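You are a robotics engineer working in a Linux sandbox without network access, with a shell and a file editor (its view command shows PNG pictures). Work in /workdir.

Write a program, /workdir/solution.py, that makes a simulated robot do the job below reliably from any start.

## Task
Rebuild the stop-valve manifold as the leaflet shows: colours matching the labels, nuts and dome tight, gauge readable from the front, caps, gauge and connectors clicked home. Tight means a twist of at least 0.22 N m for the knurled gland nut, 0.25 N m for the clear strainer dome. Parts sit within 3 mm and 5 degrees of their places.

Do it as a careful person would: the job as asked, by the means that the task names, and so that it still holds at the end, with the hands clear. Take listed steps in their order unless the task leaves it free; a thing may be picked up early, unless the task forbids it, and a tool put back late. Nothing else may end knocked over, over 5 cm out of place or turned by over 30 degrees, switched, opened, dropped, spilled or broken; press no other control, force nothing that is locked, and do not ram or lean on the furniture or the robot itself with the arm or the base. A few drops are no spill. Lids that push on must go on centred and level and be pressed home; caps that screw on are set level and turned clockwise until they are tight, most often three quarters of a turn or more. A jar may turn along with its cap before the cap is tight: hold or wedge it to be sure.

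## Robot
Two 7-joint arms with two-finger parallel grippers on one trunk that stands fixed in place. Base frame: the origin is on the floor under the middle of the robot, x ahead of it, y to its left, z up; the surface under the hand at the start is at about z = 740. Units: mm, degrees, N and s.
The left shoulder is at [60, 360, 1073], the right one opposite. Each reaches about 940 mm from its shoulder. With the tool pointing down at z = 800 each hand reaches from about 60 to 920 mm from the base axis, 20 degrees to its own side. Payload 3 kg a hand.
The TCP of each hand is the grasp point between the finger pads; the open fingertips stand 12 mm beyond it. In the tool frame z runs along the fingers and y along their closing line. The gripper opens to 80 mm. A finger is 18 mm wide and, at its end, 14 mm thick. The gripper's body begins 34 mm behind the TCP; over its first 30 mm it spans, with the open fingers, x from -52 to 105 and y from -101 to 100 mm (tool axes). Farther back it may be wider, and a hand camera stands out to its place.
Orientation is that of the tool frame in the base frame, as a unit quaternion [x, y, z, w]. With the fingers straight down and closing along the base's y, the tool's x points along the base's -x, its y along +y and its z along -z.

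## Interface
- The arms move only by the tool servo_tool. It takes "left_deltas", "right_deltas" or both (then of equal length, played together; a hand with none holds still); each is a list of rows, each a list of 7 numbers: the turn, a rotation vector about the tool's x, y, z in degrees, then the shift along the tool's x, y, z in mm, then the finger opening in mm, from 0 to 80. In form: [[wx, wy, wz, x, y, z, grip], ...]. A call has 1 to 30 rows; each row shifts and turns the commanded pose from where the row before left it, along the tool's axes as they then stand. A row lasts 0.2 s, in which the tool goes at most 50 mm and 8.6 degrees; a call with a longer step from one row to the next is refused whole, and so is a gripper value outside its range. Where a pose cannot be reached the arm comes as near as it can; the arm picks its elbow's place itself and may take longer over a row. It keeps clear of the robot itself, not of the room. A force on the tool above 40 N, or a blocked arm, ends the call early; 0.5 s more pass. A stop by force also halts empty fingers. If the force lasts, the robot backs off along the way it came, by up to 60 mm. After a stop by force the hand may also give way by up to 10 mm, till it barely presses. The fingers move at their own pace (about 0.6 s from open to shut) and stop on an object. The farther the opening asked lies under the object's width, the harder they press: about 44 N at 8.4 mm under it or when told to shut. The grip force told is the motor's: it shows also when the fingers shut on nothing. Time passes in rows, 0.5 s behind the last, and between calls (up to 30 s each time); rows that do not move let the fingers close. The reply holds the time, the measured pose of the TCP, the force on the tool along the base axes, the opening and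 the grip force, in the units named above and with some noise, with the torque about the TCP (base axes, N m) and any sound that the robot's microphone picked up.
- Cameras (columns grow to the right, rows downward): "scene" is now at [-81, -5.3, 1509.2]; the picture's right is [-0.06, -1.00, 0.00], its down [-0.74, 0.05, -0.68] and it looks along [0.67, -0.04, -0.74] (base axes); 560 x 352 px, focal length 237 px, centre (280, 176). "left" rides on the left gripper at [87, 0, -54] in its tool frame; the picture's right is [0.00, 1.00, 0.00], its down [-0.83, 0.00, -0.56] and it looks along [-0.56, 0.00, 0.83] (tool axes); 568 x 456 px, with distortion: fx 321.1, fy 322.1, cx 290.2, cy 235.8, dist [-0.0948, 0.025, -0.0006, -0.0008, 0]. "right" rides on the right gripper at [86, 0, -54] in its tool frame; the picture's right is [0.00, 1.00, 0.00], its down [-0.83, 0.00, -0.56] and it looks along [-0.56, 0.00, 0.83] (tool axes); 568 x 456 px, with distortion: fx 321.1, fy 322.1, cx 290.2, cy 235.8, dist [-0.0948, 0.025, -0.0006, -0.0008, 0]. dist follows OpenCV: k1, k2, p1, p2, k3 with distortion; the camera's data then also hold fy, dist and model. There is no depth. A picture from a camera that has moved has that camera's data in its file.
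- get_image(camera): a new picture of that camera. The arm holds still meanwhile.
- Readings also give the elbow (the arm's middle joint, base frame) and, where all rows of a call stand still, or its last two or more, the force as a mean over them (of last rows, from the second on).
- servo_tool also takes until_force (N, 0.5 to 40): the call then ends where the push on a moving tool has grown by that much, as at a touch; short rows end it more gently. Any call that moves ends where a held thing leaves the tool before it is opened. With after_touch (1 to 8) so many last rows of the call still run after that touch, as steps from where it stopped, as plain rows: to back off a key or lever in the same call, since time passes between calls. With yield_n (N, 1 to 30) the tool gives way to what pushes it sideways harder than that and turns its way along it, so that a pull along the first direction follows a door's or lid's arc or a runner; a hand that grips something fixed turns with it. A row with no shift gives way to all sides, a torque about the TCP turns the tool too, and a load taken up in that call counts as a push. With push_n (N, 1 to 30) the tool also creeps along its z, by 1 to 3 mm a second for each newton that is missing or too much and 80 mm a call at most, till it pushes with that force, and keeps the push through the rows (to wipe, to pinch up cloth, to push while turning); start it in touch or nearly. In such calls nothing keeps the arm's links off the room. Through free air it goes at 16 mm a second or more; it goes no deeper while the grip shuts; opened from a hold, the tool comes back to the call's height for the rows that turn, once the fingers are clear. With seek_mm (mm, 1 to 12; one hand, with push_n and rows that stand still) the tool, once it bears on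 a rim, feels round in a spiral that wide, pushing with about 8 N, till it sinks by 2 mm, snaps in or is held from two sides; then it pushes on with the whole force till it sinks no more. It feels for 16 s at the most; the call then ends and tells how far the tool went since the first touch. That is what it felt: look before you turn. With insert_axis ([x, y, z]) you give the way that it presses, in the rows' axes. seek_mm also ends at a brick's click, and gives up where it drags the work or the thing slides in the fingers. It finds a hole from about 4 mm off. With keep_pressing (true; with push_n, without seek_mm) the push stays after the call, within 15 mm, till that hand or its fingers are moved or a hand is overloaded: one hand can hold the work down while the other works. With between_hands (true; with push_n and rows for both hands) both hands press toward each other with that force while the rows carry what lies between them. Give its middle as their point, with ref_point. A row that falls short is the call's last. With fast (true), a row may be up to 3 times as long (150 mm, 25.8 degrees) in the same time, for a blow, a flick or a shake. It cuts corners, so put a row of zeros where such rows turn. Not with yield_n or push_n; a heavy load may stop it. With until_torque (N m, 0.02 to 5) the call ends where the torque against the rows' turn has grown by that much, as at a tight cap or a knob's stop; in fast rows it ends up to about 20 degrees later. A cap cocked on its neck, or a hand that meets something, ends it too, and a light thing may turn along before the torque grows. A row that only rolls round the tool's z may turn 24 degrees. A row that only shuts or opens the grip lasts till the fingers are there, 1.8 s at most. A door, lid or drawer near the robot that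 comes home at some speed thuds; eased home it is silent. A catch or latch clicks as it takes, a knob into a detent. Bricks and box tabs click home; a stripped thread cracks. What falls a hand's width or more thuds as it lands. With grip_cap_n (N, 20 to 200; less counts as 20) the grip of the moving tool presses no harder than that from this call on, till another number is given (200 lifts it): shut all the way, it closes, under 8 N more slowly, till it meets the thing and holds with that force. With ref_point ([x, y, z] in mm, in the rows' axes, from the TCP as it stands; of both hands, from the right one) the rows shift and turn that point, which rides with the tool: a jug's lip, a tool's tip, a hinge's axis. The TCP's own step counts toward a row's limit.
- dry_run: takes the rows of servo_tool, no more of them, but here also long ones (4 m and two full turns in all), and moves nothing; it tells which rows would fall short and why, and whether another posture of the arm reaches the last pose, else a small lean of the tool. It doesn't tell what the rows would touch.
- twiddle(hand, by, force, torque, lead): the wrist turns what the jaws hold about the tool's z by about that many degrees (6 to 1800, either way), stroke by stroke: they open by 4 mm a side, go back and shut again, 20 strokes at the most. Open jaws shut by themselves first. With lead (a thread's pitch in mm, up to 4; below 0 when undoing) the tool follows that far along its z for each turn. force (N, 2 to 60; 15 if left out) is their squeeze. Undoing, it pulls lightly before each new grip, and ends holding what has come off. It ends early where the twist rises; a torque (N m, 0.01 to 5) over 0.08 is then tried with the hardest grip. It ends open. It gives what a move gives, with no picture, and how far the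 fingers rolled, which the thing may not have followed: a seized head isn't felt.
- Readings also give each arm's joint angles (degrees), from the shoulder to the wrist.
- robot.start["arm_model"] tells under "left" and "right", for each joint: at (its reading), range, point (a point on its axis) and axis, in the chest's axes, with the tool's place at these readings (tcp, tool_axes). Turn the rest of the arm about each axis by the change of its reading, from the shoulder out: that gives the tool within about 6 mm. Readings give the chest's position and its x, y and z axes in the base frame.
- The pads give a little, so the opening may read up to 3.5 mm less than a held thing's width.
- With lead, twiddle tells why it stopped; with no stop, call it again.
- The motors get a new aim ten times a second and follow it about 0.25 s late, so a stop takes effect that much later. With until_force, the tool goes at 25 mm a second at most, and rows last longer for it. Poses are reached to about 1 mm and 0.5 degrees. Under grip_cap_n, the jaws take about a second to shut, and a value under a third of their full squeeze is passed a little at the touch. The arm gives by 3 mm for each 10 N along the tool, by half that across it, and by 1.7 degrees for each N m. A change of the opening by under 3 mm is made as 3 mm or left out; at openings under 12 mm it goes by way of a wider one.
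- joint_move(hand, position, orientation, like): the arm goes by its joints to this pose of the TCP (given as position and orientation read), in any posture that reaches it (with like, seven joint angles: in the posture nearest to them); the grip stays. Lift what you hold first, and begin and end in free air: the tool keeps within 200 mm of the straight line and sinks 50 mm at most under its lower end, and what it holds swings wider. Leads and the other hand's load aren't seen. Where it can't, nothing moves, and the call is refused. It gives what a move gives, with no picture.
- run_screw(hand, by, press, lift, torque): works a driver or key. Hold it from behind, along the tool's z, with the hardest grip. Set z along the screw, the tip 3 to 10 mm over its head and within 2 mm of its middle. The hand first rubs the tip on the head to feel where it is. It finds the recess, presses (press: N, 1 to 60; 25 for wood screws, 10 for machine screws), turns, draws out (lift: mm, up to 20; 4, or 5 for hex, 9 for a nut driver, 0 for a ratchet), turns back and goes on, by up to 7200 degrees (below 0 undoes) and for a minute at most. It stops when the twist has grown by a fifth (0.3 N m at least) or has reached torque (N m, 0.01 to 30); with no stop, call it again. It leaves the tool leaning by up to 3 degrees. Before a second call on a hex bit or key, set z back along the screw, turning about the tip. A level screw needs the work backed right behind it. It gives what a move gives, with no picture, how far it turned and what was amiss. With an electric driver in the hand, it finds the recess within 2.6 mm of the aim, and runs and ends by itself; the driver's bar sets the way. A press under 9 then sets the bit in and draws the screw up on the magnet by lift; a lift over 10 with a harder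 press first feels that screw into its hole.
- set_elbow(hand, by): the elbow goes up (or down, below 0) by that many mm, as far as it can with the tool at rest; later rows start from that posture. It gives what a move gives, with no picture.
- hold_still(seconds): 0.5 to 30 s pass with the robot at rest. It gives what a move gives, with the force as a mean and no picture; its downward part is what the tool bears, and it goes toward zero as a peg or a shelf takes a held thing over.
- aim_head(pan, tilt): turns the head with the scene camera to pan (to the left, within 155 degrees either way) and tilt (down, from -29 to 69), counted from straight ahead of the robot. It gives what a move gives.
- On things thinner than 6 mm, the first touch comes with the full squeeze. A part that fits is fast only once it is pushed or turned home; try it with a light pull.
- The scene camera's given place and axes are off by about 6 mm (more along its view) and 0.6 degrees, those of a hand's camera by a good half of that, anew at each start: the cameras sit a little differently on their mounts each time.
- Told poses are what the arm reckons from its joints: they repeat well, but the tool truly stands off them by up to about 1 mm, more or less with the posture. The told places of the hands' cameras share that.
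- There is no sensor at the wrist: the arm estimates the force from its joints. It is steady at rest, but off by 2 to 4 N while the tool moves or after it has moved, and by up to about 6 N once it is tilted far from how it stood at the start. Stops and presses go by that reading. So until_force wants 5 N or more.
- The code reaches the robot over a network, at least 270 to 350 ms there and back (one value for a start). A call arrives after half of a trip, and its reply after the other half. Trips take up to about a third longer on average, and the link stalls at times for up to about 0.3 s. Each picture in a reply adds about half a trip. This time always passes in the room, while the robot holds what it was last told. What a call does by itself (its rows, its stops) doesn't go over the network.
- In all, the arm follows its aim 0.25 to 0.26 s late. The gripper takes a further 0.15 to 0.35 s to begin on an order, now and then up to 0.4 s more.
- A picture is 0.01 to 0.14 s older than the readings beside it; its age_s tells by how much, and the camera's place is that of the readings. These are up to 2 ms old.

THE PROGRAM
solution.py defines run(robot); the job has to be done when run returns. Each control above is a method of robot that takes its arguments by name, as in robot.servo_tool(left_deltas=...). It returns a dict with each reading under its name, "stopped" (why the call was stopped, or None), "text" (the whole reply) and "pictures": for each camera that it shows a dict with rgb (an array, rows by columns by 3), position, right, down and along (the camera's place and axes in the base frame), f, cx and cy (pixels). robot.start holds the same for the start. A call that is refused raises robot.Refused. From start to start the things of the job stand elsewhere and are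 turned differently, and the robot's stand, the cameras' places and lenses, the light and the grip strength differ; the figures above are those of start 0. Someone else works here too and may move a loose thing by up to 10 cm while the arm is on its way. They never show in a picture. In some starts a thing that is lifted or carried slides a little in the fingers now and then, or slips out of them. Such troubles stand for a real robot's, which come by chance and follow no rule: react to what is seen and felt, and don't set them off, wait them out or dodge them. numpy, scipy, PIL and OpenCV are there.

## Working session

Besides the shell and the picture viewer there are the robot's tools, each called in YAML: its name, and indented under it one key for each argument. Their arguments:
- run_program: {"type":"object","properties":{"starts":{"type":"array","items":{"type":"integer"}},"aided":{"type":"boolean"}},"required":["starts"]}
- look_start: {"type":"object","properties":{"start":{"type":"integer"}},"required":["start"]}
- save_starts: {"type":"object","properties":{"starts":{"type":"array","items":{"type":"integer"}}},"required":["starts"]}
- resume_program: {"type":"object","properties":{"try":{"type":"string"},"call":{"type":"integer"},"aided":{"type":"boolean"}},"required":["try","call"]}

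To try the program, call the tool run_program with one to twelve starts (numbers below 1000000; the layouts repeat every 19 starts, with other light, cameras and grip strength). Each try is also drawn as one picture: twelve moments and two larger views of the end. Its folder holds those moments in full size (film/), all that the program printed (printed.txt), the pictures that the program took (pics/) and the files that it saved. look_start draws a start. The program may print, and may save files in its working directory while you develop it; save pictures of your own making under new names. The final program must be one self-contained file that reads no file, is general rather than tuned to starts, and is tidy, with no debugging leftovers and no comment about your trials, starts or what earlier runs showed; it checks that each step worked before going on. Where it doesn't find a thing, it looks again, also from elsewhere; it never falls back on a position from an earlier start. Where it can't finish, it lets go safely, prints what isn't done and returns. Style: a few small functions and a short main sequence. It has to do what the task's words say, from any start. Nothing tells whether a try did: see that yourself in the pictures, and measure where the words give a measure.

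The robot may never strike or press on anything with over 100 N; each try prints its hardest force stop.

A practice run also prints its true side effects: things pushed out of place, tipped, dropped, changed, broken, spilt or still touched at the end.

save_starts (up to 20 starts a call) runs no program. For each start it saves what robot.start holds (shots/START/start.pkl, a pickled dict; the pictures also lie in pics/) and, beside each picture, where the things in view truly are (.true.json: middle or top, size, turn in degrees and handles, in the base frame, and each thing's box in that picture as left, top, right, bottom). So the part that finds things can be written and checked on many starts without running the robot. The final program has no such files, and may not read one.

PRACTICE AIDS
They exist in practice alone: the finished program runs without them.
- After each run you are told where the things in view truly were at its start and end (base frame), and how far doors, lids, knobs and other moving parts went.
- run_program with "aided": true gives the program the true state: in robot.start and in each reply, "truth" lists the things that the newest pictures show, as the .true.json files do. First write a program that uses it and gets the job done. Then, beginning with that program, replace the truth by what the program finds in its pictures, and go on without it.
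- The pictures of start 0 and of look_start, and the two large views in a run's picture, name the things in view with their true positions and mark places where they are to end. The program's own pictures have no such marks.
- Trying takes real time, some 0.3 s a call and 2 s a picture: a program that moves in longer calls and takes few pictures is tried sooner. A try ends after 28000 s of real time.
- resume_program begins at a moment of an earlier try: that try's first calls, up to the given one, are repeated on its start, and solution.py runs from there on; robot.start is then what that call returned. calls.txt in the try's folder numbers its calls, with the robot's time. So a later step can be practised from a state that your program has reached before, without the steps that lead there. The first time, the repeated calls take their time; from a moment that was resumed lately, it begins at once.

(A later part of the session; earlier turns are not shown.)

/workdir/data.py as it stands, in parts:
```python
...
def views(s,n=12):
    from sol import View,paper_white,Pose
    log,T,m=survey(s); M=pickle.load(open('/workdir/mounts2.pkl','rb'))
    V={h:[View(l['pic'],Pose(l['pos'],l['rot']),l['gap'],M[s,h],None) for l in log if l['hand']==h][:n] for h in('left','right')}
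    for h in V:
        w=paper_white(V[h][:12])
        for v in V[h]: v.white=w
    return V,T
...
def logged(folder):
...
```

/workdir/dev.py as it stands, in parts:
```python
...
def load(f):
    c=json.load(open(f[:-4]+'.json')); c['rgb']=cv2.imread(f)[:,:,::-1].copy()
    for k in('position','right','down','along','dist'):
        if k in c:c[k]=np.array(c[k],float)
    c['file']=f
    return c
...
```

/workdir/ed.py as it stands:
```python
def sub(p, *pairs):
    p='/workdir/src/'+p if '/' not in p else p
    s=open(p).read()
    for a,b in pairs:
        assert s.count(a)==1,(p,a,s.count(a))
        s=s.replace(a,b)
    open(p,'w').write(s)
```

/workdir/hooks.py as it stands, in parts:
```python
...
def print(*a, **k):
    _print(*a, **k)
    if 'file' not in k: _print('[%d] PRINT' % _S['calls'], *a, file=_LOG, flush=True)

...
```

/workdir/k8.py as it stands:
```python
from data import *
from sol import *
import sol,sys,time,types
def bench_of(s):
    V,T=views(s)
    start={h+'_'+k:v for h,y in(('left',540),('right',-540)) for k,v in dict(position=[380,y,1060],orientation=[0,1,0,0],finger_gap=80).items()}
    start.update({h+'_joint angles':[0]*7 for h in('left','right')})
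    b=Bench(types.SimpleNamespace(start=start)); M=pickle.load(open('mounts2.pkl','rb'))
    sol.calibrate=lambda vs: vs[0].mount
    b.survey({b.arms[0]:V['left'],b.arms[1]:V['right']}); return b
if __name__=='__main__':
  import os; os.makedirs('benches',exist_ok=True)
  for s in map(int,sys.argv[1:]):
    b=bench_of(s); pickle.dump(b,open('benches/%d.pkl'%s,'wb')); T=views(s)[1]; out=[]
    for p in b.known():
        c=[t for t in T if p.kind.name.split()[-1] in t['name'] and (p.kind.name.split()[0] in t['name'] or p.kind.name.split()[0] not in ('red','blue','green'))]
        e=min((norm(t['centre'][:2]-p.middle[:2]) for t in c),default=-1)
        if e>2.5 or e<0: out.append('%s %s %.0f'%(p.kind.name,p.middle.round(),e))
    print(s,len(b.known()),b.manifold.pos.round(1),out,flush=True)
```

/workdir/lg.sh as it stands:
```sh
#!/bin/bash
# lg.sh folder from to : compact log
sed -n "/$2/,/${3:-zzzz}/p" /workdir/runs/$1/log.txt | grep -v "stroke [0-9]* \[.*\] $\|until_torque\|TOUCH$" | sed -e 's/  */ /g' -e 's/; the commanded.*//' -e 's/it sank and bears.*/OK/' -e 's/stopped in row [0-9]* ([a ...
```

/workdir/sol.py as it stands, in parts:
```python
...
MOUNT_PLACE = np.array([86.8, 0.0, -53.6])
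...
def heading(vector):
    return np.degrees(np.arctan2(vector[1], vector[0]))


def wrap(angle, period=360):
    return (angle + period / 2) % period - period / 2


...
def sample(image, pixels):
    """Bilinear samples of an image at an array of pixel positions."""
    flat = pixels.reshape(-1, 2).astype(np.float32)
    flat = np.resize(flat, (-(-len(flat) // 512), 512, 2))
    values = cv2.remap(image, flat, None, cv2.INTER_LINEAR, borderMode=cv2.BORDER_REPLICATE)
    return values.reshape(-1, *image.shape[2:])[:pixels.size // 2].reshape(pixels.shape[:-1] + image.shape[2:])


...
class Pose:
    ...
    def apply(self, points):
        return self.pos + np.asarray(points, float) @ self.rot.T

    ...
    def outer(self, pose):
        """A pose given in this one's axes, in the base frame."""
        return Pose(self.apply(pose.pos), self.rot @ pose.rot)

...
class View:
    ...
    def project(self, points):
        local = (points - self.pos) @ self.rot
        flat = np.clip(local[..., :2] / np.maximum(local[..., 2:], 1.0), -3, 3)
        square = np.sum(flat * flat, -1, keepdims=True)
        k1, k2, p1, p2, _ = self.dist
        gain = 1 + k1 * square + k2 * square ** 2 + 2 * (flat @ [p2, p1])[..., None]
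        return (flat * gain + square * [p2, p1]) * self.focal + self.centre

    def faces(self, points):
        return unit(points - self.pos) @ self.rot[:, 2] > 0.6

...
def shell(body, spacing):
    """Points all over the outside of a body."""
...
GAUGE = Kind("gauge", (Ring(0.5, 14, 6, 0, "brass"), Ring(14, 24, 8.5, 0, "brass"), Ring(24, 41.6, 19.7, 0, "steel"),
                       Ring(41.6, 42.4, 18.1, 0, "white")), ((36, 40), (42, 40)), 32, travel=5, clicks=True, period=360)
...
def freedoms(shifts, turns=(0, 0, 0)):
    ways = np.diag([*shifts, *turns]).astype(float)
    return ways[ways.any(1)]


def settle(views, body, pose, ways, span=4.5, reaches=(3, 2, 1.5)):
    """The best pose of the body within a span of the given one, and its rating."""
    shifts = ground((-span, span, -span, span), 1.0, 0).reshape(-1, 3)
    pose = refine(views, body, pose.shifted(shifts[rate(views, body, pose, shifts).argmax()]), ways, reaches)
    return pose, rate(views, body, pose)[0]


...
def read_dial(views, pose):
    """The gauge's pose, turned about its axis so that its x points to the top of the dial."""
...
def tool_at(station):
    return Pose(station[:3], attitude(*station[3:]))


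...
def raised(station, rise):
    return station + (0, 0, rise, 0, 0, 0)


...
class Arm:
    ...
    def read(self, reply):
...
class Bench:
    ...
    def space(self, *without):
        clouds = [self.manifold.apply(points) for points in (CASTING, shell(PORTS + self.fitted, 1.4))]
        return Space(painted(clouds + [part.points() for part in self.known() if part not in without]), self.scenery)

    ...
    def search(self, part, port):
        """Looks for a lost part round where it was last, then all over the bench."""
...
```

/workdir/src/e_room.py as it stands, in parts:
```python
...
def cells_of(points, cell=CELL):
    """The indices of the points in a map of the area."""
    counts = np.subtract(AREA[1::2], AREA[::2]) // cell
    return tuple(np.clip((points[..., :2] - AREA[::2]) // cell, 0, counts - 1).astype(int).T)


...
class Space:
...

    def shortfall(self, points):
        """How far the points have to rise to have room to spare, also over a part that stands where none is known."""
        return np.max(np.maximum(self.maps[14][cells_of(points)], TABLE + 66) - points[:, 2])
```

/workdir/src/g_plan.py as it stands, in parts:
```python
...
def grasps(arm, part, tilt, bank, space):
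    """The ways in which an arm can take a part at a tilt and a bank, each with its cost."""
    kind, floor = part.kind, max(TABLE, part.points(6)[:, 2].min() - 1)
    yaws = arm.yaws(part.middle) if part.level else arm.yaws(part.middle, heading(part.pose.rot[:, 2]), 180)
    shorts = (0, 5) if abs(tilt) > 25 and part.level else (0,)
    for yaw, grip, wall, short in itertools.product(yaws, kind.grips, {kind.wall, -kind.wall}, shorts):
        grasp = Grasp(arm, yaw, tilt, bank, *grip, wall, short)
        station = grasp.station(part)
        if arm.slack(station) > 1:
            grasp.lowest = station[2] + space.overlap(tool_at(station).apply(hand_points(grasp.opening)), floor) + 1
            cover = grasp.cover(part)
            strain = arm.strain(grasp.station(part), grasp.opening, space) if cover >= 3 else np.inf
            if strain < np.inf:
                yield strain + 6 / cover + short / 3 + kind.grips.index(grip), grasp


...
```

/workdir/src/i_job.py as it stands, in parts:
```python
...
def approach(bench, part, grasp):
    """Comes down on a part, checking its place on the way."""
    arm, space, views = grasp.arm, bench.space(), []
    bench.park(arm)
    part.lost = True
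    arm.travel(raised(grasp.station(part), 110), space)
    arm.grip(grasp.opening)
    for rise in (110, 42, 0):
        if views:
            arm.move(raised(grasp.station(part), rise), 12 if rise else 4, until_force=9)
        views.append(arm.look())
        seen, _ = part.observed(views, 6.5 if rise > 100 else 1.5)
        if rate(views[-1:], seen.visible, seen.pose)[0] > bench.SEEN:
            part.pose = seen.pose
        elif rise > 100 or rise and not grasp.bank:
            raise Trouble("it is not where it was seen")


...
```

View /workdir/pics/m1.png

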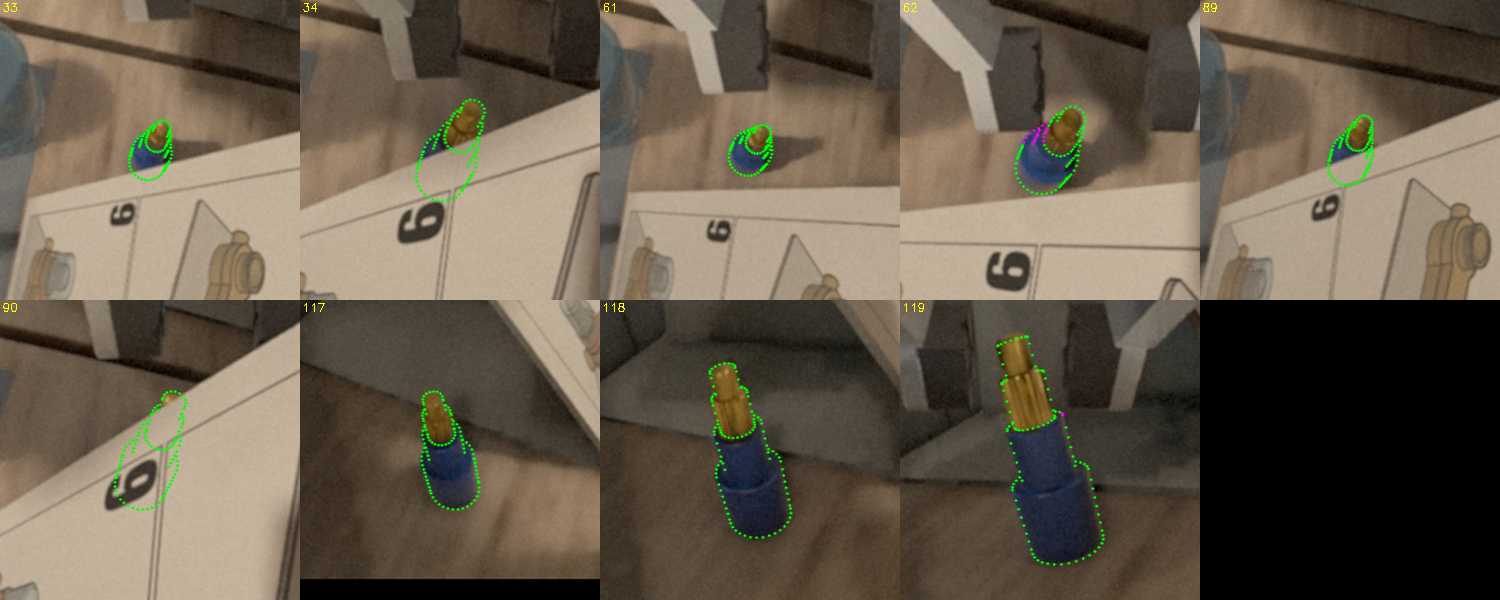

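```bash
cd /workdir && python3 - <<'E'
from ed import sub
sub('i_job.py',('''        elif rise > 100 or rise and not grasp.bank:
''','''        elif rise and not bench.space(part).hides(part.middle, views[-1].pos):
'''))
sub('e_room.py',('''    def shortfall(self''','''    def hides(self, point, eye):
        ray = np.linspace(point, eye, 30)[4:]
        return np.any(self.heights[cells_of(ray)] > ray[:, 2])

    def shortfall(self'''))
sub('g_plan.py',('''                yield strain + 6 / cover + short / 3 + kind.grips.index(grip), grasp''','''                blind = space.hides(part.middle, tool_at(raised(station, 30)).apply(MOUNT_PLACE))
                yield strain + 6 / cover + short / 3 + kind.grips.index(grip) + 6 * blind, grasp'''))
E
./dev.sh; python3 mock.py 17 2>&1 | tail -8
```

```text
built
17 calls 505 rows 2522 cpu 26
```

run_program:
  starts: [17,1,2,4,5,6,9,10]
  aided: true

```text
start 17: the program ran to its end; ended at 1357 s after 591 calls; force stops 0; side effects: none; picture: runs/049_start17/film.png
truly, at the start (base frame, mm): red valve cartridge middle [746.0, 201.0, 767.0], turned 103.0 degrees; black handwheel middle [497.0, -191.0, 746.0], turned -54.0 degrees; blue valve cartridge middle [895.0, 178.0, 767.0], turned 161.0 degrees; black handwheel middle [528.0, -313.0, 746.0], turned 29.0 degrees; green valve cartridge middle [804.0, 115.0, 767.0], turned 11.0 degrees; black handwheel middle [771.0, -340.0, 746.0], turned -133.0 degrees; orange sealing ring middle [650.0, -301.0, 744.0], turned 121.0 degrees; gauze strainer middle [353.0, 54.0, 768.0], turned 85.0 degrees; knurled gland nut middle [523.0, 167.0, 747.0], turned 104.0 degrees; red index cap middle [501.0, -49.0, 747.0], turned -111.0 degrees; white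 hose connector middle [743.0, -68.0, 771.0], turned -92.0 degrees; knurled gland nut middle [605.0, 163.0, 747.0], turned -87.0 degrees; blue index cap middle [451.0, -60.0, 747.0], turned -67.0 degrees; white hose connector middle [741.0, -118.0, 771.0], turned -92.0 degrees; knurled gland nut middle [686.0, 154.0, 747.0], turned -178.0 degrees; green index cap middle [502.0, 14.0, 747.0], turned -92.0 degrees
truly, at the end (base frame, mm): black handwheel middle [648.0, -61.0, 826.0], turned -44.0 degrees; blue valve cartridge middle [648.0, -127.0, 813.0], turned 108.0 degrees; black handwheel middle [648.0, -127.0, 826.0], turned 90.0 degrees; green valve cartridge middle [648.0, -193.0, 813.0], turned -36.0 degrees; black handwheel middle [648.0, -193.0, 826.0], turned 3.0 degrees; orange sealing ring middle [648.0, 69.0, 790.0], turned 111.0 degrees; gauze strainer middle [649.0, 69.0, 814.0], turned 56.0 degrees; knurled gland nut middle [649.0, -61.0, 803.0], turned 65.0 degrees; red index cap middle [649.0, -61.0, 839.0], turned -111.0 degrees; white hose connector middle [591.0, -61.0, 789.0], turned -107.0 degrees; knurled gland nut middle [648.0, -127.0, 803.0], turned -89.0 degrees; blue index cap middle [648.0, -127.0, 839.0], turned -67.0 degrees; white hose connector middle [590.0, -127.0, 789.0], turned 104.0 degrees; knurled gland nut middle [648.0, -193.0, 803.0], turned -151.0 degrees; green index cap middle [648.0, -193.0, 839.0], turned -92.0 degrees; white hose connector middle [591.0, -193.0, 789.0], turned -91.0 degrees
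calls 591 clock 1356.5 real 1674

start 1: the program ran to its end; ended at 1394 s after 608 calls; force stops 0; side effects: none; picture: runs/049_start1/film.png
truly, at the start (base frame, mm): red valve cartridge middle [482.0, -28.0, 767.0], turned 58.0 degrees; black handwheel middle [534.0, -224.0, 746.0], turned -142.0 degrees; blue valve cartridge middle [691.0, 175.0, 767.0], turned 93.0 degrees; black handwheel middle [725.0, -342.0, 746.0], turned -175.0 degrees; green valve cartridge middle [847.0, -6.0, 767.0], turned 22.0 degrees; black handwheel middle [448.0, -91.0, 746.0], turned 34.0 degrees; orange sealing ring middle [819.0, -322.0, 744.0], turned -91.0 degrees; gauze strainer middle [446.0, 126.0, 768.0], turned 11.0 degrees; knurled gland nut middle [521.0, 192.0, 747.0], turned -71.0 degrees; red index cap middle [521.0, -110.0, 747.0], turned -112.0 degrees; white hose connector middle [785.0, -35.0, 771.0], turned -90.0 degrees; knurled gland nut middle [616.0, 177.0, 747.0], turned -73.0 degrees; blue index cap middle [574.0, -166.0, 747.0], turned -102.0 degrees; white hose connector middle [785.0, -85.0, 771.0], turned -90.0 degrees; knurled gland nut middle [751.0, 199.0, 747.0], turned -96.0 degrees; green index cap middle [544.0, -1.0, 747.0], turned -92.0 degrees
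truly, at the end (base frame, mm): red valve cartridge middle [699.0, -62.0, 813.0], turned 43.0 degrees; black handwheel middle [700.0, -62.0, 826.0], turned -135.0 degrees; blue valve cartridge middle [699.0, -128.0, 813.0], turned 79.0 degrees; black handwheel middle [699.0, -194.0, 826.0], turned 180.0 degrees; green valve cartridge middle [699.0, -194.0, 813.0], turned -157.0 degrees; black handwheel middle [699.0, -128.0, 826.0], turned 45.0 degrees; orange sealing ring middle [698.0, 68.0, 790.0], turned -62.0 degrees; gauze strainer middle [698.0, 68.0, 814.0], turned 13.0 degrees; knurled gland nut middle [699.0, -62.0, 803.0], turned -139.0 degrees; red index cap middle [699.0, -62.0, 839.0], turned -96.0 degrees; white hose connector middle [641.0, -62.0, 789.0], turned -59.0 degrees; knurled gland nut middle [699.0, -128.0, 803.0], turned -142.0 degrees; blue index cap middle [699.0, -128.0, 839.0], turned -88.0 degrees; white hose connector middle [641.0, -128.0, 789.0], turned 135.0 degrees; knurled gland nut middle [699.0, -194.0, 803.0], turned 136.0 degrees; green index cap middle [699.0, -194.0, 839.0], turned -106.0 degrees
calls 608 clock 1394.3 real 1684

start 2: the program ran to its end; ended at 1251 s after 566 calls; force stops 1, the hardest at 40 N; side effects: none; picture: runs/049_start2/film.png
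truly, at the start (base frame, mm): red valve cartridge middle [430.0, 124.0, 767.0], turned 92.0 degrees; black handwheel middle [490.0, -233.0, 746.0], turned 172.0 degrees; blue valve cartridge middle [791.0, 33.0, 767.0], turned -171.0 degrees; black handwheel middle [356.0, -227.0, 746.0], turned -38.0 degrees; green valve cartridge middle [797.0, 207.0, 767.0], turned 108.0 degrees; black handwheel middle [657.0, -356.0, 746.0], turned -87.0 degrees; orange sealing ring middle [737.0, -323.0, 744.0], turned -85.0 degrees; gauze strainer middle [470.0, -94.0, 768.0], turned 111.0 degrees; knurled gland nut middle [479.0, 154.0, 747.0], turned -97.0 degrees; red index cap middle [521.0, -63.0, 747.0], turned 106.0 degrees; white hose connector middle [735.0, -65.0, 771.0], turned -90.0 degrees; knurled gland nut middle [579.0, 177.0, 747.0], turned -94.0 degrees; white hose connector middle [735.0, -115.0, 771.0], turned -90.0 degrees; knurled gland nut middle [659.0, 156.0, 747.0], turned -95.0 degrees; green index cap middle [506.0, 64.0, 747.0], turned 105.0 degrees; white hose connector middle [736.0, -165.0, 771.0], turned -90.0 degrees
truly, at the end (base frame, mm): black handwheel middle [649.0, -128.0, 826.0], turned -180.0 degrees; blue valve cartridge middle [649.0, -128.0, 813.0], turned 179.0 degrees; black handwheel middle [650.0, -62.0, 826.0], turned -1.0 degrees; green valve cartridge middle [648.0, -194.0, 813.0], turned 78.0 degrees; black handwheel middle [649.0, -195.0, 826.0], turned -90.0 degrees; orange sealing ring middle [651.0, 67.0, 790.0], turned -85.0 degrees; gauze strainer middle [651.0, 68.0, 814.0], turned 127.0 degrees; knurled gland nut middle [650.0, -62.0, 803.0], turned -134.0 degrees; red index cap middle [649.0, -62.0, 839.0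], turned 121.0 degrees; white hose connector middle [591.0, -128.0, 789.0], turned -89.0 degrees; knurled gland nut middle [649.0, -128.0, 803.0], turned -161.0 degrees; blue index cap middle [649.0, -128.0, 839.0], turned -123.0 degrees; white hose connector middle [590.0, -194.0, 789.0], turned 120.0 degrees; knurled gland nut middle [648.0, -194.0, 803.0], turned -147.0 degrees; green index cap middle [648.0, -194.0, 839.0], turned 76.0 degrees; white hose connector middle [592.0, -62.0, 789.0], turned 76.0 degrees
calls 566 clock 1251.0 real 1634

start 4: the program ran to its end; ended at 1368 s after 585 calls; force stops 0; side effects: none; picture: runs/049_start4/film.png
truly, at the start (base frame, mm): red valve cartridge middle [732.0, 178.0, 767.0], turned 145.0 degrees; black handwheel middle [426.0, -186.0, 746.0], turned 178.0 degrees; blue valve cartridge middle [467.0, -33.0, 767.0], turned 35.0 degrees; black handwheel middle [613.0, -335.0, 746.0], turned 53.0 degrees; green valve cartridge middle [807.0, 123.0, 767.0], turned 156.0 degrees; black handwheel middle [501.0, -204.0, 746.0], turned 76.0 degrees; orange sealing ring middle [725.0, -351.0, 744.0], turned 83.0 degrees; gauze strainer middle [506.0, 61.0, 768.0], turned 23.0 degrees; knurled gland nut middle [510.0, 157.0, 747.0], turned -93.0 degrees; red index cap middle [474.0, -101.0, 747.0], turned -105.0 degrees; white hose connector middle [750.0, -48.0, 771.0], turned -89.0 degrees; knurled gland nut middle [601.0, 163.0, 747.0], turned -77.0 degrees; blue index cap middle [527.0, -56.0, 747.0], turned -92.0 degrees; white hose connector middle [751.0, -98.0, 771.0], turned -89.0 degrees; knurled gland nut middle [674.0, 161.0, 747.0], turned -74.0 degrees; green index cap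 middle [518.0, 2.0, 747.0], turned -56.0 degrees
truly, at the end (base frame, mm): black handwheel middle [649.0, -62.0, 826.0], turned 179.0 degrees; blue valve cartridge middle [649.0, -127.0, 813.0], turned 7.0 degrees; black handwheel middle [649.0, -194.0, 826.0], turned 45.0 degrees; green valve cartridge middle [649.0, -194.0, 813.0], turned 156.0 degrees; black handwheel middle [649.0, -128.0, 826.0], turned 45.0 degrees; orange sealing ring middle [649.0, 69.0, 790.0], turned 100.0 degrees; gauze strainer middle [650.0, 69.0, 814.0], turned 9.0 degrees; knurled gland nut middle [649.0, -61.0, 803.0], turned -136.0 degrees; red index cap middle [649.0, -61.0, 839.0], turned -90.0 degrees; white hose connector middle [591.0, -61.0, 789.0], turned 166.0 degrees; knurled gland nut middle [649.0, -127.0, 803.0], turned -101.0 degrees; blue index cap middle [649.0, -127.0, 839.0], turned -122.0 degrees; white hose connector middle [591.0, -127.0, 789.0], turned 135.0 degrees; knurled gland nut middle [649.0, -193.0, 803.0], turned -130.0 degrees; green index cap middle [649.0, -194.0, 839.0], turned -101.0 degrees; white hose connector middle [590.0, -193.0, 789.0], turned -11.0 degrees
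calls 585 clock 1367.5 real 1674

start 5: the program ran to its end; ended at 1314 s after 583 calls; force stops 0; side effects: none; picture: runs/049_start5/film.png
truly, at the start (base frame, mm): red valve cartridge middle [717.0, -358.0, 767.0], turned 178.0 degrees; black handwheel middle [415.0, -230.0, 746.0], turned -88.0 degrees; blue valve cartridge middle [752.0, 195.0, 767.0], turned -8.0 degrees; black handwheel middle [647.0, -288.0, 746.0], turned -9.0 degrees; green valve cartridge middle [474.0, 9.0, 767.0], turned 71.0 degrees; black handwheel middle [486.0, -219.0, 746.0], turned -164.0 degrees; orange sealing ring middle [755.0, -274.0, 744.0], turned 89.0 degrees; gauze strainer middle [473.0, 73.0, 768.0], turned -53.0 degrees; knurled gland nut middle [535.0, 186.0, 747.0], turned -99.0 degrees; red index cap middle [494.0, -64.0, 747.0], turned -76.0 degrees; white hose connector middle [731.0, -25.0, 771.0], turned -90.0 degrees; knurled gland nut middle [603.0, 170.0, 747.0], turned -87.0 degrees; blue index cap middle [504.0, -126.0, 747.0], turned 179.0 degrees; white hose connector middle [732.0, -75.0, 771.0], turned -90.0 degrees; knurled gland nut middle [667.0, 173.0, 747.0], turned -88.0 degrees; green index cap middle [522.0, 5.0, 747.0], turned -86.0 degrees
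truly, at the end (base frame, mm): red valve cartridge middle [650.0, -62.0, 813.0], turned -108.0 degrees; black handwheel middle [650.0, -62.0, 826.0], turned -91.0 degrees; blue valve cartridge middle [650.0, -128.0, 813.0], turned 22.0 degrees; black handwheel middle [650.0, -194.0, 826.0], turned -45.0 degrees; black handwheel middle [650.0, -128.0, 826.0], turned 180.0 degrees; orange sealing ring middle [651.0, 69.0, 790.0], turned 19.0 degrees; gauze strainer middle [651.0, 68.0, 814.0], turned -68.0 degrees; knurled gland nut middle [650.0, -128.0, 803.0], turned 166.0 degrees; red index cap middle [650.0, -62.0, 839.0], turned -60.0 degrees; white hose connector middle [592.0, -62.0, 789.0], turned -120.0 degrees; knurled gland nut middle [650.0, -62.0, 803.0], turned -104.0 degrees; blue index cap middle [650.0, -128.0, 839.0], turned 179.0 degrees; white hose connector middle [592.0, -128.0, 789.0], turned 75.0 degrees; knurled gland nut middle [650.0, -194.0, 803.0], turned -107.0 degrees; green index cap middle [650.0, -194.0, 839.0], turned -64.0 degrees; white hose connector middle [592.0, -194.0, 789.0], turned 150.0 degrees
calls 583 clock 1313.8 real 1669

start 6: the program ran to its end; ended at 1353 s after 592 calls; force stops 0; side effects: none; picture: runs/049_start6/film.png
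truly, at the start (base frame, mm): red valve cartridge middle [919.0, 285.0, 767.0], turned -143.0 degrees; black handwheel middle [658.0, -227.0, 746.0], turned 101.0 degrees; blue valve cartridge middle [444.0, 112.0, 767.0], turned -140.0 degrees; black handwheel middle [524.0, -239.0, 746.0], turned 126.0 degrees; green valve cartridge middle [848.0, -116.0, 767.0], turned 105.0 degrees; black handwheel middle [498.0, -33.0, 746.0], turned -93.0 degrees; orange sealing ring middle [795.0, -220.0, 744.0], turned -177.0 degrees; gauze strainer middle [852.0, 213.0, 768.0], turned 141.0 degrees; knurled gland nut middle [510.0, 257.0, 747.0], turned -107.0 degrees; red index cap middle [571.0, 139.0, 747.0], turned -107.0 degrees; white hose connector middle [789.0, 71.0, 771.0], turned -90.0 degrees; knurled gland nut middle [604.0, 279.0, 747.0], turned -69.0 degrees; blue index cap middle [561.0, -44.0, 747.0], turned -97.0 degrees; white hose connector middle [789.0, 21.0, 771.0], turned -90.0 degrees; knurled gland nut middle [717.0, 293.0, 747.0], turned -113.0 degrees; green index cap middle [513.0, 110.0, 747.0], turned -76.0 degrees
truly, at the end (base frame, mm): black handwheel middle [696.0, -93.0, 826.0], turned 134.0 degrees; black handwheel middle [697.0, -27.0, 826.0], turned 134.0 degrees; green valve cartridge middle [696.0, -93.0, 813.0], turned 164.0 degrees; black handwheel middle [697.0, 38.0, 826.0], turned -73.0 degrees; orange sealing ring middle [699.0, 169.0, 790.0], turned -130.0 degrees; gauze strainer middle [700.0, 169.0, 814.0], turned 141.0 degrees; knurled gland nut middle [698.0, 39.0, 803.0], turned -156.0 degrees; red index cap middle [698.0, 39.0, 839.0], turned -104.0 degrees; white hose connector middle [640.0, 39.0, 789.0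], turned -105.0 degrees; knurled gland nut middle [697.0, -27.0, 803.0], turned -107.0 degrees; blue index cap middle [697.0, -27.0, 839.0], turned -81.0 degrees; white hose connector middle [639.0, -27.0, 789.0], turned -90.0 degrees; knurled gland nut middle [696.0, -93.0, 803.0], turned -100.0 degrees; green index cap middle [696.0, -93.0, 839.0], turned -90.0 degrees; white hose connector middle [638.0, -93.0, 788.0], turned 151.0 degrees; clear strainer dome middle [699.0, 169.0, 821.0], turned -141.0 degrees
calls 592 clock 1352.8 real 1709

start 9: the simulator could not run this start; take another

start 10: the simulator could not run this start; take another
```

```bash
cd /workdir && cat > chk.py <<'E'
import sys,glob,pickle,re,numpy as np
for f in sorted(sum((glob.glob('/workdir/runs/%s'%a) for a in sys.argv[1:]),[])):
    try: log=open(f+'/log.txt').read().split('\n')
    except Exception: print(f,'no log'); continue
    print('==',f.split('/')[-1],'stages',sum('STAGE' in l for l in log),'calls',log[-2].split(']')[0])
    for l in log:
        if any(w in l for w in ('PRINT','SEARCH','FOUND','COAXED','RAKED','SLID','thud','Traceback','above 40','PULL','crack','first touch','Error')) and not('SLID' in l and abs(float(re.search(r'spin (\S+)',l).group(1)))<3 and '[0. 0. 0.]' in l.replace('-0.','0.').replace('  ',' ').replace('[ ','[')):
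            print('  ',re.sub(' +',' ',l)[:170])
E
python3 chk.py '049_*'; ls runs | tail -9; free -m
```

```text
== 049_start1 stages 3 calls [608
   [107] inhand #40 r 0.24 SLID [-0. -0. 2.3] [-2.3 0. ] spin -0 r 0.31
   [178] servo_tool {'push_n': 10, 'seek_mm': 4} [ 700.1 -128.4 814.2] F [1.3 0.4 0.7] gap 37.1 the right tool went since the first touch: [-1.9, -0.3, -9.4] | stopped in ro
   [246] servo_tool {'push_n': 10, 'seek_mm': 4} [ 699.8 -194.3 814.6] F [ 1.5 -1.9 -0.2] gap 37.1 the right tool went since the first touch: [-0.4, 0.6, -9.7] | stopped in 
   [375] servo_tool {'push_n': 10, 'seek_mm': 4} [ 700.8 -128.6 847.8] F [-0.4 -1.6 1.7] gap 17.8 the right tool went since the first touch: [0.0, 0.1, -4.7] | stopped in ro
   [396] servo_tool {'push_n': 10, 'seek_mm': 4} [ 699.3 -195.1 848.2] F [ 2.7 -0.2 0.2] gap 17.8 the right tool went since the first touch: [-0.3, 0.1, -4.6] | stopped in r
   [427] COAXED (array([702.5, 67. , 802.6]), 18) [701.8 67. 788.1] lean 0 False
   [542] servo_tool {'push_n': 10, 'seek_mm': 4} [698.2 1.1 811.2] F [ 1.6 -1.4 1.5] gap 38.8 the right tool went since the first touch: [-0.6, -0.9, -11.6] | stopped in row
   [608] PRINT calls 608 clock 1394.3 real 1684
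048_start18
049_start1
049_start10
049_start17
049_start2
049_start4
049_start5
049_start6
049_start9
               total        used        free      shared  buff/cache   available
Mem:            3984         325        3713          13         139        3658
Swap:              0           0           0Traceback (most recent call last):
  File "/workdir/chk.py", line 5, in <module>
    print('==',f.split('/')[-1],'stages',sum('STAGE' in l for l in log),'calls',log[-2].split(']')[0])
                                                                                ~~~^^^^
IndexError: list index out of range
```

```bash
cd /workdir && ls -la runs/049_start9 runs/049_start10 | head -30; sed -i "s/,'calls',log\[-2\].split('\]')\[0\])/)/; s/,'first touch'//; s/'Error'))/'Error')) and 'calls' not in l/" chk.py && python3 chk.py '049_*'; df -h /workdir | tail -1; du -sh runs
```

```text
runs/049_start10:
total 104
drwxr-xr-x  4 agent agent  4096 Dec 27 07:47 .
drwxr-xr-x 86 agent agent  4096 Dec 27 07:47 ..
drwxr-xr-x  2 agent agent  4096 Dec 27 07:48 .link
-rw-r--r--  1 agent agent     0 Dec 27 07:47 log.txt
drwxr-xr-x  2 agent agent  4096 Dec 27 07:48 pics
-rw-r--r--  1 agent agent     0 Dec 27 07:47 printed.txt
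-rw-r--r--  1 agent agent 86242 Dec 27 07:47 solution.py

runs/049_start9:
total 104
drwxr-xr-x  4 agent agent  4096 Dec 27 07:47 .
drwxr-xr-x 86 agent agent  4096 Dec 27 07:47 ..
drwxr-xr-x  2 agent agent  4096 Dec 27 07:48 .link
-rw-r--r--  1 agent agent     0 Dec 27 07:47 log.txt
drwxr-xr-x  2 agent agent  4096 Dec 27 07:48 pics
-rw-r--r--  1 agent agent     0 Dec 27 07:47 printed.txt
-rw-r--r--  1 agent agent 86242 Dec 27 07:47 solution.py
== 049_start1 stages 3
   [107] inhand #40 r 0.24 SLID [-0. -0. 2.3] [-2.3 0. ] spin -0 r 0.31
   [427] COAXED (array([702.5, 67. , 802.6]), 18) [701.8 67. 788.1] lean 0 False
== 049_start10 stages 0
== 049_start17 stages 2
   [343] inhand #79 r 0.03 SLID [ 0.7 -0. 3.4] [-0.3 0. ] spin 0 r 0.41
   [438] COAXED (array([652.2, 68.5, 802.7]), 16) [650.2 69.1 789.6] lean 0 False
== 049_start2 stages 1
== 049_start4 stages 1
   [425] COAXED (array([652.2, 68. , 802.5]), 14) [650.8 68.1 790.5] lean 0 False
== 049_start5 stages 1
   [333] inhand #76 r 0.34 SLID [ 0.1 0. -1.1] [ 0.4 -0. ] spin -0 r 0.54
   [532] inhand #119 r 0.33 SLID [0.6 0. 0.8] [1.7 0. ] spin 0 r 0.54
== 049_start6 stages 1
   [67] inhand #28 r 0.21 SLID [-1.8 -0. 5.3] [ 1.2 -0. ] spin 0 r 0.36
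   [73] SEARCH red cartridge [701.1 37.8 808.7]
   [86] FOUND [700.8 38.8 809.7] lean 0 err [-0.2 -0.2 -3.3] #34
== 049_start9 stages 0
/dev/vda        252G  3.6G   78G   5% /
2.1G	runs
```

```bash
cd /workdir && cat > fin.py <<'E'
import sys,glob,pickle,numpy as np,re
for f in sorted(sum((glob.glob('/workdir/runs/%s'%a) for a in sys.argv[1:]),[])):
    try: L=pickle.load(open(f+'/views.pkl','rb'))
    except Exception: continue
    T={}
    for v in L['views']:
        for t in v['truth']:
            for w in ('gauge','dome','brass manifold'):
                if w in t['name']: T[w]=(t['centre'],t['yaw'],t['tilt'])
    log=open(f+'/log.txt').read()
    st=[re.findall(r'stroke (\S+) .*?(STOP)?$',b,re.M) for b in log.split('PLAN ')]
    print(f.split('/')[-1],T,'snaps',len(re.findall('heard.*snap',log)),'turns',[round(sum(float(a) for a,_ in s)) for s in st if s])
E
python3 fin.py '049_*'; dmesg 2>/dev/null | tail -5; ls runs/049_start9/pics | wc -l; cat runs/049_start9/.link/* 2>/dev/null | head -c 600; grep -n "above\|40 N" runs/049_start2/log.txt | cut -c1-250; /usr/bin/time -v python3 k8.py 2 2>&1 | grep -i "maximum res\|user time"; ./lg.sh 049_start6 "PLAN red cart" "PLAN blue cart"
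```

```text
049_start1 {'dome': ([490.0, 49.0, 767.0], -128.0, 0), 'gauge': ([786.0, -200.0, 768.0], -90.0, 0), 'brass manifold': ([670.0, -63.0, 773.0], -91.0, 0)} snaps 7 turns [1127, 1130, 1115, 1110]
049_start17 {'dome': ([814.0, 187.0, 767.0], -91.0, 0), 'gauge': ([737.0, -232.0, 768.0], -92.0, 0), 'brass manifold': ([620.0, -62.0, 773.0], -91.0, 0)} snaps 7 turns [1145, 1116, 1122, 1096]
049_start2 {'dome': ([431.0, -71.0, 767.0], -93.0, 0), 'gauge': ([736.0, -230.0, 768.0], -90.0, 0), 'brass manifold': ([620.0, -63.0, 773.0], -91.0, 0)} snaps 7 turns [1139, 1173, 1239, 1102]
049_start4 {'dome': ([804.0, 180.0, 767.0], -90.0, 0), 'gauge': ([753.0, -213.0, 768.0], -89.0, 0), 'brass manifold': ([620.0, -62.0, 773.0], -90.0, 0)} snaps 7 turns [1128, 1123, 1106, 1110]
049_start5 {'dome': ([650.0, 68.0, 821.0], -122.0, 0), 'gauge': ([732.0, -190.0, 768.0], -90.0, 0)} snaps 7 turns [1123, 1142, 1115, 1097]
049_start6 {'dome': ([699.0, 169.0, 821.0], -141.0, 0), 'gauge': ([698.0, 102.0, 793.0], -95.0, 0)} snaps 7 turns [1277, 1114, 1142, 1102]
54
{"stopped": null, "text": "clock: 0.0\nleft_position: [481.8, 216.5, 1014.0]\nleft_orientation: [0.0, 1.0, 0.0, 0.001]\nleft_force: [0.0, 0.0, 0.0]\nleft_ft_torque: [0.0, 0.0, 0.0]\nleft_finger_gap: 79.9\nleft_grip_force: 0.0\nleft_joint angles: [10.4, -13.4, 8.3, 142.5, 2.5, 50.8, 16.9]\nleft_elbow: [63.9, 346.8, 1399.0]\nright_position: [565.8, -204.1, 1079.1]\nright_orientation: [-0.001, 1.0, 0.0, 0.0]\nright_force: [0.0, 0.0, 0.0]\nright_ft_torque: [0.0, 0.0, 0.0]\nright_finger_gap: 79.9\nright_grip_force: 0.1\nright_joint angles: [12.2, -3.4, 4.8, 121.4, 0.3, 62.1, 16.8]\nright_elbow: [1285:[257]     servo_tool {'until_torque': 0.4} [ 648.4 -194.   811.4] F [-3.6  0.1  0.9] gap 37.3 stopped in row 7 (right hand): the force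 on the tool passed its limit at 40 N (the readings are from after the stop); the commanded pose is now the measu
[54] PLAN red cartridge (0, 0) [918.9 285. 739.3] lean 0 left yaw -180 tilt -25 h 46 c13 t=67 cpu 2s J3 [-2, -10]
[57] seen #24 [918.8 285.2 739.3] lean 0 spin 0 rate 0.40 last 0.40 err [-0.2 0.2 -0.9]
[59] seen #25 [918.5 285.1 738.5] lean 0 spin 0 rate 0.41 last 0.38 err [-0.5 0.1 -1.7]
[61] seen #26 [918.6 285. 739. ] lean 0 spin 0 rate 0.40 last 0.36 err [-0.4 0. -1.2]
[62] held [-19.9 0. 45.4] [25.3 0. ] gap 8.8
[67] inhand #28 r 0.21 SLID [-1.8 -0. 5.3] [ 1.2 -0. ] spin 0 r 0.36
[67] port [700.9 38.6 740.3] moved [ 0.1 -0.3 0.6] yaw 0.07 rate 0.40
[70] sink 6 short -4.4 side [ 0.1 -0.8] yaw -90 tilt -26.6
[73] port [701.2 38.9 740.3] moved [0.3 0.4 0. ] yaw 0.21 rate 0.38
[73] INSPECT #29 red cartridge rise -3.0 rate 0.25 [False, False] err [ 0.2 -0.1 0.1] 
[73] SEARCH red cartridge [701.1 37.8 808.7]
[86] port [700.8 38.8 739.4] moved [-0.4 -0.1 -0.9] yaw 0.09 rate 0.44
[86] INSPECT #34 red cartridge rise -2.5 rate 0.32 [False, False] err [-0.2 -0.2 -0.8] 
[86] FOUND [700.8 38.8 809.7] lean 0 err [-0.2 -0.2 -3.3] #34
[86] truth [([701.0, 39.0, 813.0], 0), ([444.0, 112.0, 767.0], 0), ([848.0, -116.0, 767.0], 0)]
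[86] PLAN blue cartridge (0, -66) [443.3 111.8 740.9] lean 0 right yaw 45 tilt 0 h 33 c3 t=138 cpu 1s J3 [-1, -10]
```

View /workdir/runs/049_start17/film.png

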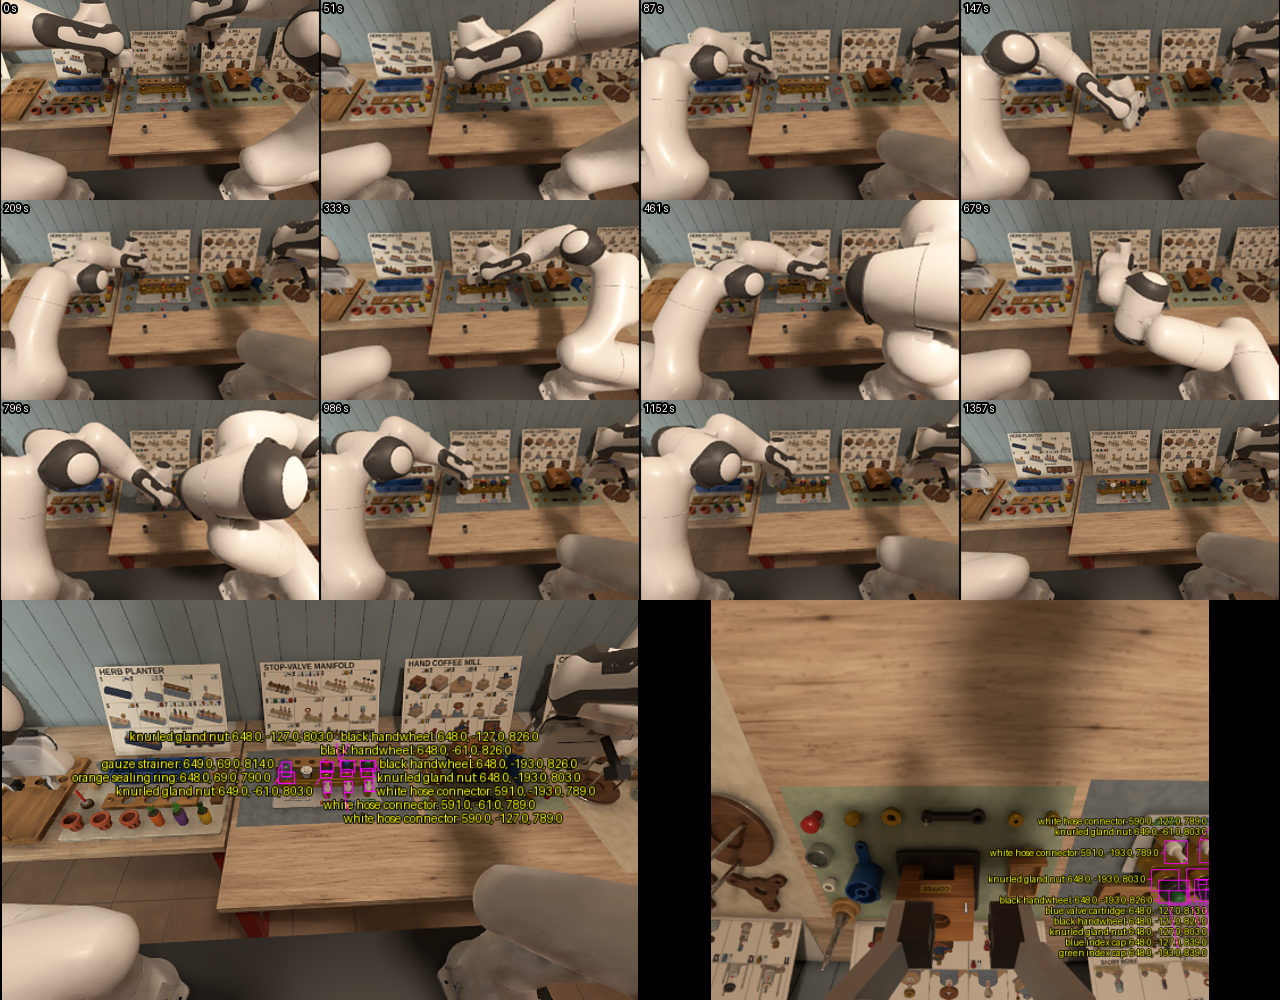

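```bash
cd /workdir && cat > t53.py <<'E'
from data import *; from sol import *
import sys
ims=[]
for f in sys.argv[1:]:
    L,get=logged(f); S=pickle.load(open('runs/%s/states.pkl'%f,'rb')); m=Pose(*S[max(S)]['manifold'])
    seat=m.outer(Pose(np.array([0,63,32.])))
    ih=[e for e in L['events'] if e['what']=='inhand' and e['kind']=='gauge'][-1]; i0=ih['views'][0]
    out=[]
    for i in range(i0+1,len(L['views'])):
        v=get(i)
        if not v.faces(seat.pos) or sample(v.mask,v.project(seat.apply(shell(GAUGE.body,6)))).min()<0.99: continue
        p,r=settle([v],GAUGE.body,seat,freedoms((3,3,0)),2.5)
        if r>0.25: out.append((i,round(wrap(heading(read_dial([v],p).rot[:,0])-heading(m.rot[:,0])),1)))
    before=[e for e in L['events'] if e['what']=='observe' and e['kind']=='gauge'][-1]
    vs=[get(i0-1),get(i0)]
    print(f,'after',out,'| table read %.1f'%heading(Pose(*before['pose']).rot[:,0]),[t['yaw']+90 for t in get(before['views'][-1]).truth if 'gauge' in t['name']],'in hand',[round(wrap(heading(read_dial([v],v.tool.outer(Pose(*ih['pose']))).rot[:,0])-heading(v.tool.outer(Pose(*ih['pose'])).rot[:,0])),1) for v in vs],'man %.1f'%heading(m.rot[:,0]))
E
python3 t53.py 049_start{17,1,2,4,5,6}; ./lg.sh 049_start6 "PLAN gauge" "PLAN conn"; sed -n '74,92p' runs/049_start2/log.txt | sed -e 's/  */ /g' | cut -c1-150
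```

```text
049_start17 after [(122, np.float64(1.0)), (123, np.float64(1.0)), (132, np.float64(1.0))] | table read -2.0 [] in hand [np.float64(0.0), np.float64(0.0)] man -0.2
049_start1 after [(130, np.float64(2.0)), (131, np.float64(3.0))] | table read -164.0 [] in hand [np.float64(-1.0), np.float64(-1.0)] man 0.2
049_start2 after [(118, np.float64(-2.0)), (119, np.float64(-1.0)), (128, np.float64(-3.0))] | table read 1.0 [] in hand [np.float64(-1.0), np.float64(-1.0)] man -0.3
049_start4 after [(116, np.float64(1.0)), (119, np.float64(1.0))] | table read 1.0 [] in hand [np.float64(-1.0), np.float64(0.0)] man -0.2
049_start5 after [(118, np.float64(-2.0)), (119, np.float64(0.0)), (120, np.float64(1.0)), (125, np.float64(-2.0))] | table read 1.0 [] in hand [np.float64(0.0), np.float64(0.0)] man 0.3
049_start6 after [(123, np.float64(-3.0)), (124, np.float64(-2.0)), (133, np.float64(-4.0))] | table read 2.0 [] in hand [np.float64(0.0), np.float64(0.0)] man -0.7
[501] PLAN gauge (0, 63) [788.7 -93.7 747. ] lean 0 right yaw 30 tilt 0 h 42 c11 t=1109 cpu 2s J3 [-17, -10]
[505] seen #115 [789.9 -94. 747. ] lean 0 spin 1 rate 0.52 last 0.52 
[507] seen #116 [789.5 -94. 747.7] lean 0 spin 2 rate 0.58 last 0.56 
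[509] seen #117 [789.3 -94. 748. ] lean 0 spin 2 rate 0.60 last 0.49 
[510] held [-0.1 0. 44.4] [-0.1 0. ] gap 38.8
[516] inhand #119 r 0.35 
[516] port [698.2 102.1 740.5] moved [-0.6 0.4 -1. ] yaw -0.43 rate 0.39
[519] sink 6 short 12.7 side [0.6 0.2] yaw 28 tilt -0.1
[520] {'push_n': 10, 'seek_mm': 4} [695.6 101.3 817.9] F [9.7 7.4 5.4] gap 38.6 went: [-3.0, -1.1, -0.8]
[521] {'until_force': 28} [696.5 101.8 815. ] F [ 8.4 5.1 30.9] gap 38.6 heard: snap
[521] sink 28 short -1.9 side [0.9 0.5] yaw 28 tilt 2.1
[524] PLAN connector (-58, 0) [787.3 71.2 748.9] lean 0 left yaw -15 tilt 0 h 41 c3 t=1181 cpu 2s J3 [-35, 10]
[219] held [ 1.3 0. 16. ] [-0.1 0. ] gap 37.3
[224] inhand #56 r 0.43 
[224] port [ 649.3 -193.9 740.1] moved [-1.5 -0.4 0.3] yaw -0.21 rate 0.41
[227] servo_tool {'until_force': 6} [ 650.4 -193.5 815.6] F [ 1.3 -1.2 2.2] gap 37.3 stopped in row 25 (right hand): TOUCH
[227] sink 6 short 4.5 side [-0.1 0.1] yaw 15 tilt 0.5
[232] stroke 240 [ 649.5 -194. 811.9] 
[237] stroke 240 [ 649.9 -194.7 811. ] 
[242] stroke 240 [ 649.9 -194.3 811.1] 
[247] stroke 240 [ 649.6 -194.3 811. ] 
[252] servo_tool {'until_torque': 0.4} [ 649.3 -194.1 811.1] F [-1.3 0.9 1.1] gap 37.6 stopped in row 9 (right hand): the torque grew by the amount as
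[252] stroke 162 [ 649.3 -194.1 811.1] STOP
[257] servo_tool {'until_torque': 0.4} [ 648.4 -194. 811.4] F [-3.6 0.1 0.9] gap 37.3 stopped in row 7 (right hand): the force on the tool passed its 
[257] stroke 117 [ 648.4 -194. 811.4] STOP
[259] PLAN handwheel (0, 0) [ 356. -226.4 738.8] lean 0 left yaw -60 tilt 0 h 11 c2 t=536 cpu 1s J3 [-10, 29]
[263] seen #57 [ 356.8 -226.6 738.8] lean 0 spin 7 rate 0.45 last 0.45 err [ 0.8 0.4 -1.8]
[265] seen #58 [ 356.8 -227. 737.9] lean 0 spin 7 rate 0.49 last 0.47 err [ 0.8 -0. -2.7]
[267] seen #59 [ 356.5 -226.3 739. ] lean 0 spin 7 rate 0.49 last 0.42 err [ 0.5 0.7 -1.7]
[268] held [ 0.3 0. 15.2] [-0.1 0. ] gap 43.2
[273] inhand #61 r 0.51 
```

```bash
cd /workdir && python3 - <<'E'
import glob,re
for f in sorted(glob.glob('runs/0[2-4][0-9]_start*/log.txt')):
    if int(f[5:8])<24: continue
    log=open(f).read(); out=[]
    for b in log.split('PLAN '):
        s=re.findall(r'stroke (\S+) .*?(STOP)?$',b,re.M)
        if s: out.append(' '.join(a+'!'*bool(x) for a,x in s if x or abs(float(a)-240)>3)+' (%d)'%sum(float(a) for a,_ in s))
    if out: print(f[5:17],' | '.join(out))
E
sed -n '/PLAN gland nut (0, 0)/,/PLAN gland nut (0, -66)/p' runs/049_start6/log.txt | sed -e 's/  */ /g' | cut -c1-170 | tail -14
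```

```text
024_start11/ 138! 25! (1122) | 149! 2! (1111) | 144! 26! (1129)
024_start13/ 155! 3! (1117) | 142! 10! (1112) | 147! 12! (1118) | 134! 1! (1096)
024_start3/l 160! 20! (1140) | 152! 3! (1115) | 157! 27! (1144) | 139! 10! (1109)
024_start7/l 143! 38! (1141) | 145! 12! (1116) | 203! 198! 14! (1135) | 239! 136! 1! (1094)
027_start0/l 145! 2! (1107) | 154! 1! (1115) | 145! 9! (1112) | 127! 6! (1093)
027_start11/ 146! 21! (1127) | 164! 2! (1127) | 147! 10! (1116)
027_start3/l 144! 38! (1141) | 145! 34! (1139) | 169! 14! (1141) | 139! 6! (1105)
032_start11/ 153! 20! (1133) | 151! 3! (1114) | 149! 2! (1111) | 139! 5! (1103)
032_start17/ 162! 3! (1125) | 161! 3! (1124) | 154! 23! (1137)
032_start18/ 16! 8! (1223) | 152! 48! (1160) | 165! 24! (1149)
032_start8/l 141! 12! (1113) | 146! 29! (1135) | 163! 4! (1128) | 147! 12! (1119)
049_start1/l 164! 3! (1127) | 147! 23! (1130) | 144! 10! (1115) | 139! 10! (1110)
049_start17/ 182! 3! (1145) | 147! 9! (1116) | 159! 4! (1122) | 136! 1! (1096)
049_start2/l 158! 21! (1139) | 149! 64! (1173) | 162! 117! (1239) | 136! 6! (1102)
049_start4/l 142! 26! (1128) | 148! 17! (1123) | 140! 6! (1106) | 145! 6! (1110)
049_start5/l 143! 20! (1123) | 148! 35! (1142) | 142! 13! (1115) | 136! 1! (1097)
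049_start6/l 147! 170! (1277) | 151! 3! (1114) | 178! 4! (1142) | 137! 5! (1102)
[138] inhand #51 r 0.39 
[138] port [700.8 38.3 741. ] moved [0.4 0.7 0. ] yaw 0.24 rate 0.36
[141] servo_tool {'until_force': 6} [701.2 38.2 826.3] F [-1.5 2.4 -0.7] gap 37.1 stopped in row 21 (right hand): TOUCH
[141] sink 6 short 13.7 side [ 0.5 -0. ] yaw 30 tilt -0.4
[142] servo_tool {'push_n': 10, 'seek_mm': 4} [700.7 38.8 816.5] F [0.9 0.7 1.1] gap 37.1 the right tool went since the first touch: [-0.4, 0.6, -9.5] | stopped in row 5 
[147] stroke 240 [701.1 39. 812.9] 
[152] stroke 240 [701. 38.8 812.5] 
[157] stroke 240 [701.2 38.9 812.9] 
[162] stroke 240 [701.6 38.1 811.8] 
[167] servo_tool {'until_torque': 0.4} [701.1 39.4 813.4] F [-1.9 -1.4 -0.4] gap 37.2 stopped in row 9 (right hand): the torque grew by the amount asked; the commanded po
[167] stroke 147 [701.1 39.4 813.4] STOP
[172] servo_tool {'until_torque': 0.4} [701. 39.2 813.8] F [ 2.2 1.9 -2.1] gap 37.6 stopped in row 9 (right hand): the torque grew by the amount asked; the commanded pose
[172] stroke 170 [701. 39.2 813.8] STOP
[174] PLAN gland nut (0, -66) [604.2 279.5 739.9] lean 0 left yaw -0 tilt 0 h 13 c3 t=343 cpu 1s J3 [-27, 11]
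```

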